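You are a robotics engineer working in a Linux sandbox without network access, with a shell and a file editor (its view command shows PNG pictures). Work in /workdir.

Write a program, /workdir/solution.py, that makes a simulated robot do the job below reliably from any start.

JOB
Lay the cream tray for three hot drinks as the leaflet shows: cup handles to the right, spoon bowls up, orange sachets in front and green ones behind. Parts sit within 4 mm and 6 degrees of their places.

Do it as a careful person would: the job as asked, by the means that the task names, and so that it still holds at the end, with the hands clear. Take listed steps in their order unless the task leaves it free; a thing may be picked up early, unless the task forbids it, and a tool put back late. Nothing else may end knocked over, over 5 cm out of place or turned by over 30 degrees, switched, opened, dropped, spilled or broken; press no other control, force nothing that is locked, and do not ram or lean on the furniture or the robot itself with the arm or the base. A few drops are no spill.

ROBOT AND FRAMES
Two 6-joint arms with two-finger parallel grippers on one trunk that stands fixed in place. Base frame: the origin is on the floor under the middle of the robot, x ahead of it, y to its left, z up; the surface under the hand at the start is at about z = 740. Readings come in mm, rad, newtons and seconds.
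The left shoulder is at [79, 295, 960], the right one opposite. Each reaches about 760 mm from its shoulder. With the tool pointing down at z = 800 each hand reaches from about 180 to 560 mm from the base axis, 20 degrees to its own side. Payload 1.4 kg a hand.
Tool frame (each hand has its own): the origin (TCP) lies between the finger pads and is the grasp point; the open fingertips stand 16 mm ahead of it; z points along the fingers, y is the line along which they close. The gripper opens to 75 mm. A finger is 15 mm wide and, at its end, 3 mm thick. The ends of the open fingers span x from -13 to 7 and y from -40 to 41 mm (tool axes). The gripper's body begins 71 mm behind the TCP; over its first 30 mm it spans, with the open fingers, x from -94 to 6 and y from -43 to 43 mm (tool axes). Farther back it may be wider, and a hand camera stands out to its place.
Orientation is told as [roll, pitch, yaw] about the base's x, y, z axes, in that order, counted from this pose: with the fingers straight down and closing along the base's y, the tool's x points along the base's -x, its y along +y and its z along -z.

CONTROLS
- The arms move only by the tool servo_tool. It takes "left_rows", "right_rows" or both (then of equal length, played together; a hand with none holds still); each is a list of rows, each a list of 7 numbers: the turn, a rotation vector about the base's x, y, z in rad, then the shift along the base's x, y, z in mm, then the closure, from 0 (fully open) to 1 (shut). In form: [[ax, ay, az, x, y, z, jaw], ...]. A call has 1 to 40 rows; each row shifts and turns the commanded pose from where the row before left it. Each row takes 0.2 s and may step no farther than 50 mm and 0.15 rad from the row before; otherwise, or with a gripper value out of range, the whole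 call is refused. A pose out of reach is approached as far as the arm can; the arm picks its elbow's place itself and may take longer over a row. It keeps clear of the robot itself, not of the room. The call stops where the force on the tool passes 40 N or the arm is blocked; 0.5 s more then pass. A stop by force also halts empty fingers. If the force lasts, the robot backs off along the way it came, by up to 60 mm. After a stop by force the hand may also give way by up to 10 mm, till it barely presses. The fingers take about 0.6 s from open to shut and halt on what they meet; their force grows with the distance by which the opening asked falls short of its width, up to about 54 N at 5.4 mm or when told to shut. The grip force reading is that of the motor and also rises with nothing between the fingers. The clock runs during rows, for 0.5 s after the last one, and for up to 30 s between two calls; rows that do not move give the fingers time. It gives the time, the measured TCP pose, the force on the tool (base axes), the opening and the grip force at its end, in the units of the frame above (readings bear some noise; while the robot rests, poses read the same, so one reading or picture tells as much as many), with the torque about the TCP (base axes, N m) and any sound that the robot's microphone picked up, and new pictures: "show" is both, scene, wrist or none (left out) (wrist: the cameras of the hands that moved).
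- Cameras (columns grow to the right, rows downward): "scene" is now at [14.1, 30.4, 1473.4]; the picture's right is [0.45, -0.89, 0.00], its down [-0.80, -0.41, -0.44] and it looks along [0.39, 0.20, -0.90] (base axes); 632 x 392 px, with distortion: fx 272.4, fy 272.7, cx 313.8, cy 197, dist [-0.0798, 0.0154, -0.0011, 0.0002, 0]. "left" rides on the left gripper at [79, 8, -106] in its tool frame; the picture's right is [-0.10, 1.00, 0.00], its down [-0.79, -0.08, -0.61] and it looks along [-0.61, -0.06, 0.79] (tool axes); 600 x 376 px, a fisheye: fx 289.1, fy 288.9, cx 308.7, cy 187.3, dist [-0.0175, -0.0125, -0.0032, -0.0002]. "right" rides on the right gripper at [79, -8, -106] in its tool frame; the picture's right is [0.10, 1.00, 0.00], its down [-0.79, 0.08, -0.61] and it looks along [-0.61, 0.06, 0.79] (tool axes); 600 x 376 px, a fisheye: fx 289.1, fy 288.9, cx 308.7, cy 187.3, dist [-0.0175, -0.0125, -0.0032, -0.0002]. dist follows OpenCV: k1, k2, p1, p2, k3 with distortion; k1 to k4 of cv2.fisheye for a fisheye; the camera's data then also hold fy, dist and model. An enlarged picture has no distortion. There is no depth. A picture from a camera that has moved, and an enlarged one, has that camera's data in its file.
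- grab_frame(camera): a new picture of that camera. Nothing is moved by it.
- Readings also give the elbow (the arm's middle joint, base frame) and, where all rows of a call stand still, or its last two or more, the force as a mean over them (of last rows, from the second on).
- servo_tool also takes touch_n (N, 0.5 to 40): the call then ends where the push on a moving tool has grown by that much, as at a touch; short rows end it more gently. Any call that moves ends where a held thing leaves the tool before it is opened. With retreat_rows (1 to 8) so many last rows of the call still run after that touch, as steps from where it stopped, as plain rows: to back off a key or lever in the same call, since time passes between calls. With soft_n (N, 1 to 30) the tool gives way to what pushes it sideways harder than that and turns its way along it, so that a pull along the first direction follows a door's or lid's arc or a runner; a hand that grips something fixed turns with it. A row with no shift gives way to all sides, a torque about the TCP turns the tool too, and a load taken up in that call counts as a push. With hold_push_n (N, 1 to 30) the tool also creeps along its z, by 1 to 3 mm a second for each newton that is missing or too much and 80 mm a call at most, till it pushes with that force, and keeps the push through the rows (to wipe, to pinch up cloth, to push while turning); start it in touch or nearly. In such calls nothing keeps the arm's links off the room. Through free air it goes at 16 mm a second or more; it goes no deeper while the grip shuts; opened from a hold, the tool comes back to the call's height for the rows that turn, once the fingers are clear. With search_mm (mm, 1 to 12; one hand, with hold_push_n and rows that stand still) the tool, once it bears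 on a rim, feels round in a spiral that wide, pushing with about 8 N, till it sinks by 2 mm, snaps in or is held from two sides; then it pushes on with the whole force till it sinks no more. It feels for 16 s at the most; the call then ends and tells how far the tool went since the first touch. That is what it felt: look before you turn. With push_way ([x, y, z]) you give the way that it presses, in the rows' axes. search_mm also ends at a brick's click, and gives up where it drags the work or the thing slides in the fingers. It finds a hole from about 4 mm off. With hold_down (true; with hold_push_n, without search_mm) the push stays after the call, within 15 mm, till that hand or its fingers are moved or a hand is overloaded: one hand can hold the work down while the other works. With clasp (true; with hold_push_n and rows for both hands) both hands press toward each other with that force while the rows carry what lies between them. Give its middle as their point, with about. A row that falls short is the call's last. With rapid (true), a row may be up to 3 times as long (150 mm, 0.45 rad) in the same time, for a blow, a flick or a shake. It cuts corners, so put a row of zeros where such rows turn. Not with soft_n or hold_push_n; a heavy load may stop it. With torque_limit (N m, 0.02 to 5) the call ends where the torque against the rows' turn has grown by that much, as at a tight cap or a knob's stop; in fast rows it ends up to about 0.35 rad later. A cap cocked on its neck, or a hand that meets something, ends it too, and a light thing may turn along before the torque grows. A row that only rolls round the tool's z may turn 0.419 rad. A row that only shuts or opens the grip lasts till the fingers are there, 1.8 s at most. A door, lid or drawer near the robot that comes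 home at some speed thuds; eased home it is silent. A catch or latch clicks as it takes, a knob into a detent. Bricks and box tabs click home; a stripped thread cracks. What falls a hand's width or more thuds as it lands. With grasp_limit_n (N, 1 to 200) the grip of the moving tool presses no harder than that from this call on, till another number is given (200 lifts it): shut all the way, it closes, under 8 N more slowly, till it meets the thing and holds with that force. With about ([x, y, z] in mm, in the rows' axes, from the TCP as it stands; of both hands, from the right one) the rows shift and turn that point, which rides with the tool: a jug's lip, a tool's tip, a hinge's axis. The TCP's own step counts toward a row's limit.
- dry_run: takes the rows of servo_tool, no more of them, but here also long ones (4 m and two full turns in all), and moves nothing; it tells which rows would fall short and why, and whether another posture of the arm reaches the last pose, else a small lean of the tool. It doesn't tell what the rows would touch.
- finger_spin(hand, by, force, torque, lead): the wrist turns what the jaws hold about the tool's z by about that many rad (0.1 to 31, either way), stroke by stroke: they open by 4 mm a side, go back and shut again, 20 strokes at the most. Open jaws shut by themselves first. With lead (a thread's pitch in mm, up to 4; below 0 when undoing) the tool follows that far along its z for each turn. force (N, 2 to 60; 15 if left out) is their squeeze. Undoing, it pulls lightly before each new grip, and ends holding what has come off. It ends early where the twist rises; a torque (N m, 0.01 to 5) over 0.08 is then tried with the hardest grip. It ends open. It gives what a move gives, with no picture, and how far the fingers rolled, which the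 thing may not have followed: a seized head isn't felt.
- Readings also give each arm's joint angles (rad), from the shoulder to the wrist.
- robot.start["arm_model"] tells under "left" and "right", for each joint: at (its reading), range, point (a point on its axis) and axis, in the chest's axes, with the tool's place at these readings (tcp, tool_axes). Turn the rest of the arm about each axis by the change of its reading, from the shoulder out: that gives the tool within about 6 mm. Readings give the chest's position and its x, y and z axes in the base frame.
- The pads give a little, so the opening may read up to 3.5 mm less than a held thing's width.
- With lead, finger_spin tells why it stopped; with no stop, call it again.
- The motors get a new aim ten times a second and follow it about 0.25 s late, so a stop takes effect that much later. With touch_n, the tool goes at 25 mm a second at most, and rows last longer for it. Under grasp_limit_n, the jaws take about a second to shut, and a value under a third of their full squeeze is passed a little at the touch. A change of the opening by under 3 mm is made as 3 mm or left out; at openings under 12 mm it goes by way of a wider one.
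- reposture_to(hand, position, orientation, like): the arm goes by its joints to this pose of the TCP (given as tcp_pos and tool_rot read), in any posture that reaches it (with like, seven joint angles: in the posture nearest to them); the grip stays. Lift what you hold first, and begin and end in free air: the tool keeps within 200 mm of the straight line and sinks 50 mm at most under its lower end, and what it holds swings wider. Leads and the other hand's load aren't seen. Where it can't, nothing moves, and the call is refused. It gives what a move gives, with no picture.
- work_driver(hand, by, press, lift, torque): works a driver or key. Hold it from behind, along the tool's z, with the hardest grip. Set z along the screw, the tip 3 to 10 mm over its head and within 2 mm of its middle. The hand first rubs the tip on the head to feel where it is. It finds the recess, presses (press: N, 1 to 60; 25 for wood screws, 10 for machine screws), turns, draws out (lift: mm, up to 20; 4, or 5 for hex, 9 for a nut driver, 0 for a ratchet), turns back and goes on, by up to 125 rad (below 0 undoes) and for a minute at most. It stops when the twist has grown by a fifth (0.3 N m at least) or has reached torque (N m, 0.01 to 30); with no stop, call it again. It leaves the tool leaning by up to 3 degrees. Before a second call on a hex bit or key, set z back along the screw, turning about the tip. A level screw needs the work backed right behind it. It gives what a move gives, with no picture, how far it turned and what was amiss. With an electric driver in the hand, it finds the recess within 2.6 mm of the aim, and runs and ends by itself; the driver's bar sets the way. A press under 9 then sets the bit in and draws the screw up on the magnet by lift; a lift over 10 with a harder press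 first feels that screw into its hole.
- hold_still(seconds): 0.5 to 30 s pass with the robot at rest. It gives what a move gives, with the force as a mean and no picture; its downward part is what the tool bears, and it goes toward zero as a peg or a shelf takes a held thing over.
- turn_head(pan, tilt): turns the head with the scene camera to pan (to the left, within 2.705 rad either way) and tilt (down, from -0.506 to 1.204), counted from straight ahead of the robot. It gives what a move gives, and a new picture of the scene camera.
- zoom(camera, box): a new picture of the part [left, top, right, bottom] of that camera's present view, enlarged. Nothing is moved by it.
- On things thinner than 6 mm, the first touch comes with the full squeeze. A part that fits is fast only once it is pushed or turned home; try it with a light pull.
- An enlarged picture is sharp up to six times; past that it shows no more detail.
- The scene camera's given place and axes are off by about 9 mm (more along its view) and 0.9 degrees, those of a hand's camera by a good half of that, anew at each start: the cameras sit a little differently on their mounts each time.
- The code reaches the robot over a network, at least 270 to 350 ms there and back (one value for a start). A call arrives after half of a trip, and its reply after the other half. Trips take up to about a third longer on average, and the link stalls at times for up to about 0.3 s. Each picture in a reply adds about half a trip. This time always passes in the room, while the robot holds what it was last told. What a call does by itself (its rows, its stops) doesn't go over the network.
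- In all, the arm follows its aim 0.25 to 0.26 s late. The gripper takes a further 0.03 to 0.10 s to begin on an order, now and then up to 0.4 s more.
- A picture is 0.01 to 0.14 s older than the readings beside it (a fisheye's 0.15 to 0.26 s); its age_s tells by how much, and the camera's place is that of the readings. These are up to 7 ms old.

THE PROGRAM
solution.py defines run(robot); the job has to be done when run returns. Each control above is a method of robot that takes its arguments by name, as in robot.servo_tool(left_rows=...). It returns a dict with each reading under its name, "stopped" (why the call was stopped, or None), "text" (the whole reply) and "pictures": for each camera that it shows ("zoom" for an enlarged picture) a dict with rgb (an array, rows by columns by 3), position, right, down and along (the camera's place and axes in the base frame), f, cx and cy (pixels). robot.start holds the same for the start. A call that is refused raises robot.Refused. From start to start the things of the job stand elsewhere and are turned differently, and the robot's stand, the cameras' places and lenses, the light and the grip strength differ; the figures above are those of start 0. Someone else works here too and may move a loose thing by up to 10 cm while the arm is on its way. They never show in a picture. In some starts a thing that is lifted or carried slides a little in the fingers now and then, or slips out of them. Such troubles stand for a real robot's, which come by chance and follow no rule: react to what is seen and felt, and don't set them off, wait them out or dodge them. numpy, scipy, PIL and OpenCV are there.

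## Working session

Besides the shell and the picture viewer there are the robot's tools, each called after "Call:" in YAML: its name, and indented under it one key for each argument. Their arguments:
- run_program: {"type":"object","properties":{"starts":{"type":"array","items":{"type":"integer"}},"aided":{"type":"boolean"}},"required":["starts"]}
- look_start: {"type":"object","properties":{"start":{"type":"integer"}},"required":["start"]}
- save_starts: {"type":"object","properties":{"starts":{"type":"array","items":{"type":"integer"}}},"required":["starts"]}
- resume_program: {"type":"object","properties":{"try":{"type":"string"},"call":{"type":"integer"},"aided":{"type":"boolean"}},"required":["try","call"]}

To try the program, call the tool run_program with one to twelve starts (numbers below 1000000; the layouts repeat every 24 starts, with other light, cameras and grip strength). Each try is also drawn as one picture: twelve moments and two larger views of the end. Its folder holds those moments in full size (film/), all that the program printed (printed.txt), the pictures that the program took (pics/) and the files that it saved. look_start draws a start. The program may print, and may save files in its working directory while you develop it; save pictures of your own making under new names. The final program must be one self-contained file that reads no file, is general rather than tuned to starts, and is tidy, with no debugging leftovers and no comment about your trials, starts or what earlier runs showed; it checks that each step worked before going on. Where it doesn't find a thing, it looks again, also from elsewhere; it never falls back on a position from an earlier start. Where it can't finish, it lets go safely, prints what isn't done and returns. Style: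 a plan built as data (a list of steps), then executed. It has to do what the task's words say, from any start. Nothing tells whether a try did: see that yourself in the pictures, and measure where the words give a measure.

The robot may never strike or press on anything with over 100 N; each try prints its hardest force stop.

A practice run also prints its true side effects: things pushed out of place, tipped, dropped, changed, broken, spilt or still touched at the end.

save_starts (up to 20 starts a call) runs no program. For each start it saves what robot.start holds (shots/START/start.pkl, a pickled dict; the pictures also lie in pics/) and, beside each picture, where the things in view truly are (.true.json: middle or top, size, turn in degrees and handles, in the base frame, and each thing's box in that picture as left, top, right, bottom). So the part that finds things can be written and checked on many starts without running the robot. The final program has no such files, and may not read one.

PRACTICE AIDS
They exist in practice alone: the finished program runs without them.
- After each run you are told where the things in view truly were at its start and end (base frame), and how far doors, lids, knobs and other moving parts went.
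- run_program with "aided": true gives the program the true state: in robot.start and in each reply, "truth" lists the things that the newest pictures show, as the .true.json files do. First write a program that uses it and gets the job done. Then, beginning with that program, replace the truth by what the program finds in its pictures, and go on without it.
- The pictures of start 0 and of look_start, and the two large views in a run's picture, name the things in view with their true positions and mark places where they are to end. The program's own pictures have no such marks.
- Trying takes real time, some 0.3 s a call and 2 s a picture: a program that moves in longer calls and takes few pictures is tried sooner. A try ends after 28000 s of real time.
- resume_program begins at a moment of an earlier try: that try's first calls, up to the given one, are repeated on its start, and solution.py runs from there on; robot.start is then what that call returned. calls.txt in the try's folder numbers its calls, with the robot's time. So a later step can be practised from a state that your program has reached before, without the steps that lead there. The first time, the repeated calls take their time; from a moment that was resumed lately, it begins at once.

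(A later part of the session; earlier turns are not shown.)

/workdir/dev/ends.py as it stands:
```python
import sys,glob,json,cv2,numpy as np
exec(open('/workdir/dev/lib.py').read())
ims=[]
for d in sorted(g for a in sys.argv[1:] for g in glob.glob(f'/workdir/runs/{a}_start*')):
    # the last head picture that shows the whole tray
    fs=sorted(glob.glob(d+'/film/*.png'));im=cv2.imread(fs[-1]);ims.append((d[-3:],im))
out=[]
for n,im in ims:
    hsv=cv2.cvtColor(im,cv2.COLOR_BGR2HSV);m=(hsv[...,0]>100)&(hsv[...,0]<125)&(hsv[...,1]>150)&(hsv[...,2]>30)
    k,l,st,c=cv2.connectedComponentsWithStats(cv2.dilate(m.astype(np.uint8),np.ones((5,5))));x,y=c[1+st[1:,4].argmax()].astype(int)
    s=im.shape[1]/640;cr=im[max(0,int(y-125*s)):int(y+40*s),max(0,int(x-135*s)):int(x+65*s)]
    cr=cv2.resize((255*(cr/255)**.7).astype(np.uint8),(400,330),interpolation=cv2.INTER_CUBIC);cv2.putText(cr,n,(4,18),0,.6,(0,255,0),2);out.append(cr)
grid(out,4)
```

```bash
cd /workdir; cat > dev/r048.txt <<'EOF'
cream guest tray middle [470.0, 170.0, 768.0], turned -90.0 degrees; red saucer middle [408.0, 298.0, 763.0], turned -75.0 degrees; red cup middle [408.0, 286.0, 784.0], turned -92.0 degrees; green saucer middle [408.0, 170.0, 763.0], turned -144.0 degrees; green cup middle [408.0, 158.0, 784.0], turned -89.0 degrees; blue saucer middle [408.0, 42.0, 763.0], turned 53.0 degrees; blue cup middle [409.0, 32.0, 784.0], turned -91.0 degrees; small mesh holder middle [542.0, 318.0, 789.0], turned 29.0 degrees; little spoon middle [562.0, 319.0, 818.0], turned -87.0 degrees; little spoon middle [531.0, 300.0, 818.0], turned 149.0 degrees; little spoon middle [532.0, 335.0, 818.0], turned 29.0 degrees; green sachet middle [570.0, 226.0, 795.0], turned -90.0 degrees; green sachet middle [568.0, 156.0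, 795.0], turned -90.0 degrees; purple sachet middle [543.0, 227.0, 795.0], turned -90.0 degrees; purple sachet middle [541.0, 156.0, 795.0], turned -90.0 degrees; orange sachet middle [515.0, 226.0, 795.0], turned -90.0 degrees
cream guest tray middle [470.0, 120.0, 768.0], turned -90.0 degrees; red saucer middle [408.0, 248.0, 763.0], turned -121.0 degrees; red cup middle [407.0, 237.0, 784.0], turned -91.0 degrees; green saucer middle [408.0, 120.0, 763.0], turned 127.0 degrees; green cup middle [408.0, 108.0, 784.0], turned -89.0 degrees; blue saucer middle [408.0, -8.0, 763.0], turned -91.0 degrees; blue cup middle [407.0, -20.0, 784.0], turned -87.0 degrees; small mesh holder middle [541.0, 270.0, 789.0], turned 31.0 degrees; little spoon middle [560.0, 270.0, 818.0], turned -91.0 degrees; little spoon middle [532.0, 252.0, 818.0], turned 150.0 degrees; little spoon middle [532.0, 288.0, 818.0], turned 30.0 degrees; green sachet middle [566.0, 176.0, 795.0], turned -90.0 degrees; green sachet middle [569.0, 106.0, 795.0], turned -90.0 degrees; purple sachet middle [542.0, 176.0, 795.0], turned -90.0 degrees; purple sachet middle [542.0, 104.0, 795.0], turned -90.0 degrees; orange sachet middle [515.0, 105.0, 795.0], turned -90.0 degrees
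cream guest tray middle [470.0, 141.0, 768.0], turned -90.0 degrees; red saucer middle [407.0, 269.0, 763.0], turned 152.0 degrees; red cup middle [409.0, 258.0, 784.0], turned -90.0 degrees; green saucer middle [407.0, 141.0, 763.0], turned -150.0 degrees; green cup middle [406.0, 129.0, 784.0], turned -91.0 degrees; blue saucer middle [408.0, 13.0, 763.0], turned -105.0 degrees; blue cup middle [406.0, 2.0, 784.0], turned -90.0 degrees; small mesh holder middle [542.0, 290.0, 789.0], turned 32.0 degrees; little spoon middle [532.0, 272.0, 818.0], turned 151.0 degrees; little spoon middle [531.0, 306.0, 818.0], turned 31.0 degrees; little spoon middle [559.0, 291.0, 818.0], turned -87.0 degrees; green sachet middle [569.0, 196.0, 795.0], turned -90.0 degrees; green sachet middle [568.0, 128.0, 795.0], turned -90.0 degrees; purple sachet middle [542.0, 198.0, 795.0], turned -90.0 degrees; purple sachet middle [541.0, 128.0, 795.0], turned -90.0 degrees; orange sachet middle [515.0, 197.0, 795.0], turned -90.0 degrees
cream guest tray middle [420.0, 270.0, 768.0], turned -90.0 degrees; red saucer middle [358.0, 398.0, 763.0], turned -128.0 degrees; red cup middle [359.0, 385.0, 784.0], turned -90.0 degrees; green saucer middle [358.0, 270.0, 763.0], turned 179.0 degrees; green cup middle [357.0, 258.0, 784.0], turned -91.0 degrees; blue saucer middle [358.0, 142.0, 763.0], turned -136.0 degrees; blue cup middle [357.0, 132.0, 784.0], turned -89.0 degrees; small mesh holder middle [491.0, 419.0, 789.0], turned 31.0 degrees; little spoon middle [509.0, 419.0, 818.0], turned -89.0 degrees; little spoon middle [481.0, 401.0, 818.0], turned 150.0 degrees; little spoon middle [482.0, 437.0, 818.0], turned 31.0 degrees; green sachet middle [520.0, 326.0, 795.0], turned -90.0 degrees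; green sachet middle [519.0, 256.0, 795.0], turned -90.0 degrees; purple sachet middle [491.0, 325.0, 795.0], turned -90.0 degrees; purple sachet middle [492.0, 256.0, 795.0], turned -90.0 degrees; orange sachet middle [465.0, 326.0, 795.0], turned -90.0 degrees
cream guest tray middle [418.0, 208.0, 768.0], turned -90.0 degrees; red saucer middle [356.0, 335.0, 763.0], turned 89.0 degrees; red cup middle [357.0, 323.0, 784.0], turned -89.0 degrees; green saucer middle [356.0, 208.0, 763.0], turned 12.0 degrees; green cup middle [356.0, 196.0, 784.0], turned -91.0 degrees; blue saucer middle [357.0, 80.0, 763.0], turned 79.0 degrees; blue cup middle [358.0, 67.0, 784.0], turned -89.0 degrees; small mesh holder middle [490.0, 356.0, 789.0], turned 29.0 degrees; little spoon middle [509.0, 356.0, 818.0], turned -90.0 degrees; little spoon middle [480.0, 338.0, 818.0], turned 149.0 degrees; little spoon middle [481.0, 373.0, 818.0], turned 32.0 degrees; green sachet middle [517.0, 265.0, 795.0], turned -89.0 degrees; green sachet middle [518.0, 195.0, 795.0], turned -90.0 degrees; purple sachet middle [490.0, 266.0, 795.0], turned -89.0 degrees; purple sachet middle [491.0, 194.0, 795.0], turned -90.0 degrees; orange sachet middle [463.0, 265.0, 795.0], turned -89.0 degrees
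cream guest tray middle [420.0, 270.0, 768.0], turned -90.0 degrees; red saucer middle [359.0, 397.0, 763.0], turned 44.0 degrees; red cup middle [359.0, 384.0, 784.0], turned -91.0 degrees; green saucer middle [358.0, 269.0, 763.0], turned -90.0 degrees; green cup middle [358.0, 258.0, 784.0], turned -91.0 degrees; blue saucer middle [358.0, 142.0, 763.0], turned -135.0 degrees; blue cup middle [358.0, 131.0, 784.0], turned -90.0 degrees; small mesh holder middle [492.0, 419.0, 789.0], turned 149.0 degrees; little spoon middle [513.0, 419.0, 818.0], turned -90.0 degrees; little spoon middle [481.0, 401.0, 818.0], turned 149.0 degrees; little spoon middle [482.0, 436.0, 818.0], turned 30.0 degrees; green sachet middle [519.0, 326.0, 795.0], turned -90.0 degrees; green sachet middle [519.0, 256.0, 795.0], turned -90.0 degrees; purple sachet middle [493.0, 325.0, 795.0], turned -90.0 degrees; purple sachet middle [492.0, 256.0, 795.0], turned -90.0 degrees; orange sachet middle [465.0, 325.0, 795.0], turned -90.0 degrees
cream guest tray middle [420.0, 120.0, 768.0], turned -90.0 degrees; red saucer middle [358.0, 248.0, 763.0], turned 19.0 degrees; red cup middle [359.0, 237.0, 784.0], turned -90.0 degrees; green saucer middle [359.0, 120.0, 763.0], turned -149.0 degrees; green cup middle [358.0, 110.0, 784.0], turned -91.0 degrees; blue saucer middle [358.0, -8.0, 763.0], turned 94.0 degrees; blue cup middle [359.0, -18.0, 784.0], turned -92.0 degrees; small mesh holder middle [493.0, 269.0, 789.0], turned -89.0 degrees; little spoon middle [482.0, 252.0, 818.0], turned 151.0 degrees; little spoon middle [513.0, 270.0, 818.0], turned -89.0 degrees; little spoon middle [482.0, 286.0, 818.0], turned 30.0 degrees; green sachet middle [519.0, 174.0, 795.0], turned -90.0 degrees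; green sachet middle [520.0, 106.0, 795.0], turned -90.0 degrees; purple sachet middle [492.0, 175.0, 795.0], turned -90.0 degrees; purple sachet middle [492.0, 104.0, 795.0], turned -90.0 degrees; orange sachet middle [466.0, 106.0, 795.0], turned -90.0 degrees
cream guest tray middle [468.0, 240.0, 768.0], turned -89.0 degrees; red saucer middle [406.0, 368.0, 763.0], turned -150.0 degrees; red cup middle [406.0, 354.0, 784.0], turned -91.0 degrees; green saucer middle [406.0, 239.0, 763.0], turned 18.0 degrees; green cup middle [407.0, 229.0, 784.0], turned -90.0 degrees; blue saucer middle [408.0, 112.0, 763.0], turned -134.0 degrees; blue cup middle [407.0, 100.0, 784.0], turned -90.0 degrees; small mesh holder middle [538.0, 389.0, 789.0], turned -89.0 degrees; little spoon middle [557.0, 389.0, 818.0], turned -87.0 degrees; little spoon middle [530.0, 374.0, 818.0], turned 152.0 degrees; little spoon middle [529.0, 406.0, 818.0], turned 31.0 degrees; green sachet middle [564.0, 298.0, 795.0], turned -89.0 degrees; green sachet middle [565.0, 228.0, 795.0], turned -89.0 degrees; purple sachet middle [540.0, 298.0, 795.0], turned -90.0 degrees; purple sachet middle [541.0, 226.0, 795.0], turned -89.0 degrees; orange sachet middle [513.0, 298.0, 795.0], turned -89.0 degrees
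cream guest tray middle [420.0, 170.0, 768.0], turned -90.0 degrees; red saucer middle [358.0, 298.0, 763.0], turned -86.0 degrees; red cup middle [358.0, 286.0, 784.0], turned -92.0 degrees; green saucer middle [358.0, 169.0, 763.0], turned -160.0 degrees; green cup middle [358.0, 160.0, 784.0], turned -91.0 degrees; blue saucer middle [358.0, 42.0, 763.0], turned -119.0 degrees; blue cup middle [360.0, 31.0, 784.0], turned -91.0 degrees; small mesh holder middle [492.0, 319.0, 789.0], turned -91.0 degrees; little spoon middle [511.0, 319.0, 818.0], turned -90.0 degrees; little spoon middle [481.0, 301.0, 818.0], turned 151.0 degrees; little spoon middle [483.0, 337.0, 818.0], turned 33.0 degrees; green sachet middle [519.0, 226.0, 795.0], turned -90.0 degrees; green sachet middle [519.0, 156.0, 795.0], turned -90.0 degrees; purple sachet middle [492.0, 226.0, 795.0], turned -89.0 degrees; purple sachet middle [492.0, 156.0, 795.0], turned -90.0 degrees; orange sachet middle [465.0, 226.0, 795.0], turned -90.0 degrees
cream guest tray middle [420.0, 270.0, 768.0], turned -90.0 degrees; red saucer middle [359.0, 398.0, 764.0], turned -164.0 degrees; red cup middle [358.0, 385.0, 784.0], turned -90.0 degrees; green saucer middle [358.0, 270.0, 763.0], turned 165.0 degrees; green cup middle [359.0, 258.0, 784.0], turned -92.0 degrees; blue saucer middle [358.0, 142.0, 763.0], turned -135.0 degrees; blue cup middle [358.0, 132.0, 784.0], turned -89.0 degrees; small mesh holder middle [493.0, 418.0, 789.0], turned 31.0 degrees; little spoon middle [511.0, 419.0, 818.0], turned -89.0 degrees; little spoon middle [483.0, 400.0, 818.0], turned 151.0 degrees; little spoon middle [482.0, 437.0, 818.0], turned 29.0 degrees; green sachet middle [519.0, 325.0, 795.0], turned -90.0 degrees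; green sachet middle [519.0, 256.0, 795.0], turned -90.0 degrees; purple sachet middle [492.0, 327.0, 795.0], turned -90.0 degrees; purple sachet middle [492.0, 256.0, 795.0], turned -90.0 degrees; orange sachet middle [465.0, 326.0, 795.0], turned -91.0 degrees
cream guest tray middle [470.0, 133.0, 768.0], turned -90.0 degrees; red saucer middle [407.0, 261.0, 764.0], turned 170.0 degrees; red cup middle [409.0, 250.0, 784.0], turned -91.0 degrees; green saucer middle [408.0, 133.0, 763.0], turned -152.0 degrees; green cup middle [406.0, 120.0, 784.0], turned -92.0 degrees; blue saucer middle [408.0, 5.0, 763.0], turned -136.0 degrees; blue cup middle [406.0, -6.0, 784.0], turned -91.0 degrees; small mesh holder middle [542.0, 281.0, 789.0], turned 32.0 degrees; little spoon middle [533.0, 262.0, 818.0], turned 153.0 degrees; little spoon middle [559.0, 282.0, 818.0], turned -87.0 degrees; little spoon middle [531.0, 298.0, 818.0], turned 32.0 degrees; green sachet middle [569.0, 188.0, 795.0], turned -90.0 degrees; green sachet middle [568.0, 118.0, 795.0], turned -90.0 degrees; purple sachet middle [543.0, 189.0, 795.0], turned -90.0 degrees; purple sachet middle [541.0, 117.0, 795.0], turned -90.0 degrees; orange sachet middle [515.0, 188.0, 795.0], turned -90.0 degrees
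cream guest tray middle [470.0, 220.0, 768.0], turned -90.0 degrees; red saucer middle [408.0, 347.0, 763.0], turned -151.0 degrees; red cup middle [409.0, 335.0, 784.0], turned -90.0 degrees; green saucer middle [408.0, 220.0, 763.0], turned -3.0 degrees; green cup middle [406.0, 207.0, 784.0], turned -90.0 degrees; blue saucer middle [408.0, 92.0, 763.0], turned -104.0 degrees; blue cup middle [406.0, 81.0, 784.0], turned -92.0 degrees; small mesh holder middle [543.0, 369.0, 789.0], turned -90.0 degrees; little spoon middle [561.0, 369.0, 818.0], turned -89.0 degrees; little spoon middle [533.0, 352.0, 818.0], turned 152.0 degrees; little spoon middle [532.0, 386.0, 818.0], turned 31.0 degrees; green sachet middle [570.0, 276.0, 795.0], turned -90.0 degrees; green sachet middle [569.0, 206.0, 795.0], turned -90.0 degrees; purple sachet middle [542.0, 276.0, 795.0], turned -90.0 degrees; purple sachet middle [543.0, 207.0, 795.0], turned -90.0 degrees; orange sachet middle [515.0, 277.0, 795.0], turned -90.0 degrees
EOF
python3 dev/chk.py < dev/r048.txt; grep . runs/048_start*/printed.txt; cmp solution.py runs/048_start263/solution.py && echo "solution.py is the file that ran"; python3 dev/ends.py 048
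```

```text
15 worst 2.8 mm little spoon; 3 deg little spoon OK
15 worst 3.3 mm green sachet; 3 deg blue cup OK
15 worst 2.6 mm little spoon; 3 deg little spoon OK
15 worst 2.4 mm blue cup; 1 deg green cup OK
15 worst 2.3 mm little spoon; 2 deg little spoon OK
15 worst 2.2 mm little spoon; 1 deg red cup OK
15 worst 2.1 mm little spoon; 2 deg blue cup OK
15 worst 2.5 mm green sachet; 2 deg red cup OK
15 worst 2.2 mm little spoon; 3 deg little spoon OK
15 worst 2.2 mm little spoon; 2 deg green cup OK
15 worst 3.2 mm little spoon; 3 deg little spoon OK
15 worst 2.5 mm blue cup; 2 deg blue cup OK
runs/048_start253/printed.txt:Trouble: the holder is not where it should be
runs/048_start253/printed.txt:Trouble: the spoon does not go down into its place
runs/048_start256/printed.txt:Trouble: the white jar is not where it should be
runs/048_start257/printed.txt:Trouble: the yellow jar slipped from the right hand
solution.py is the file that ran
```

View /workdir/m.png

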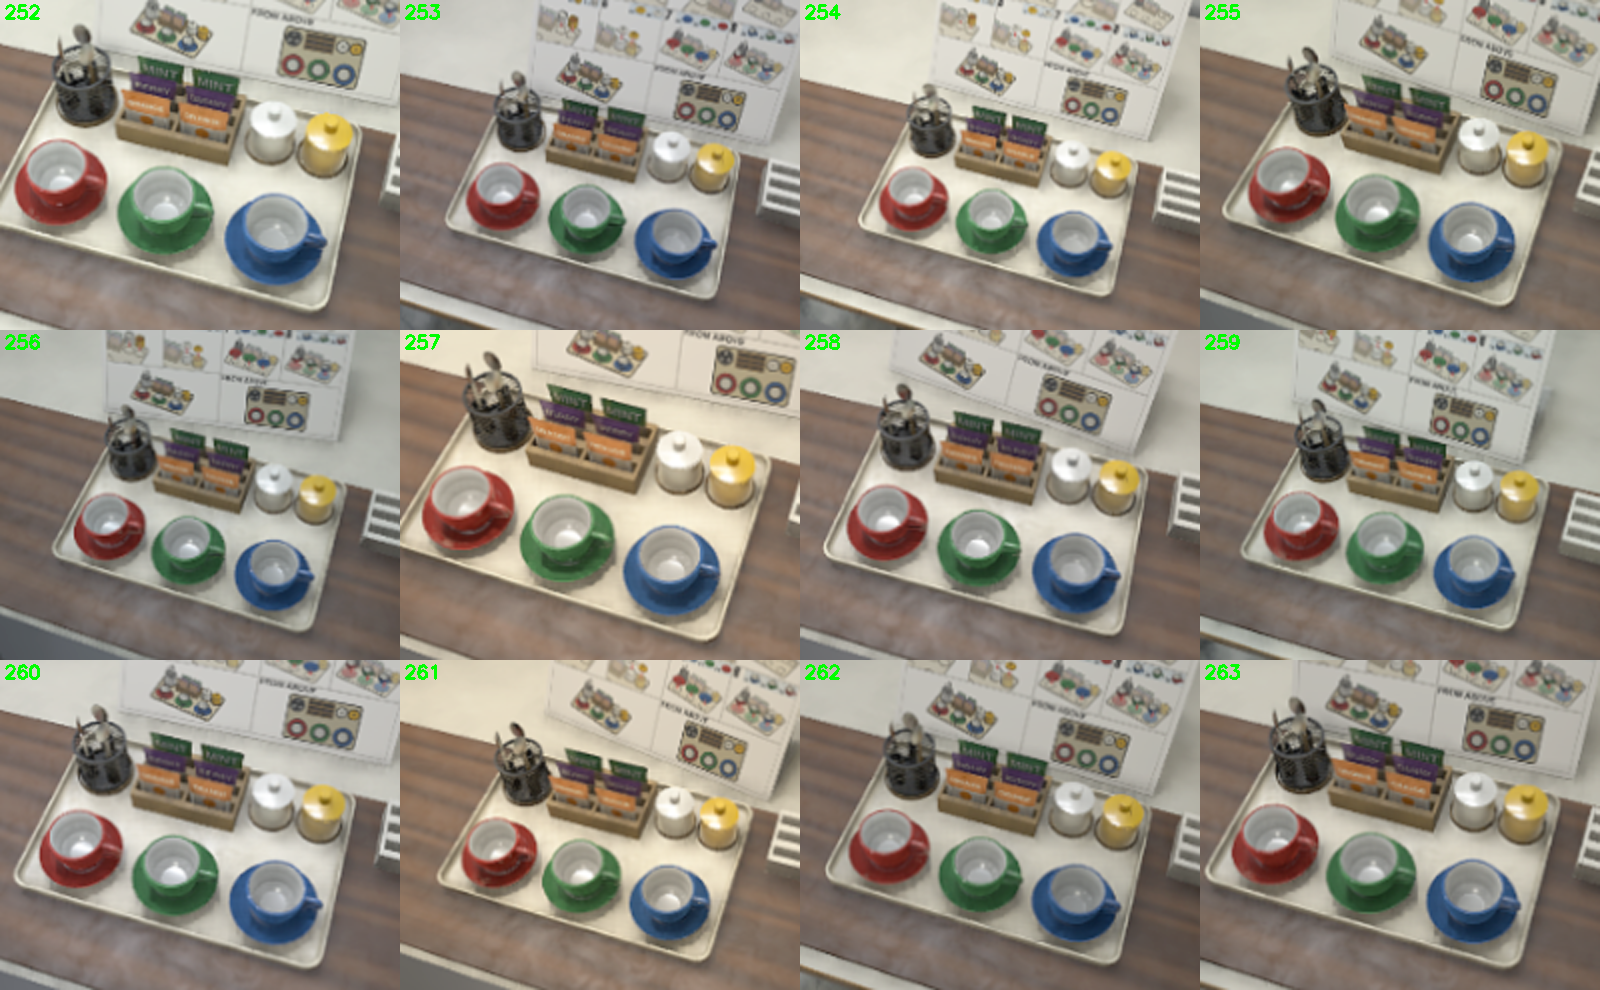

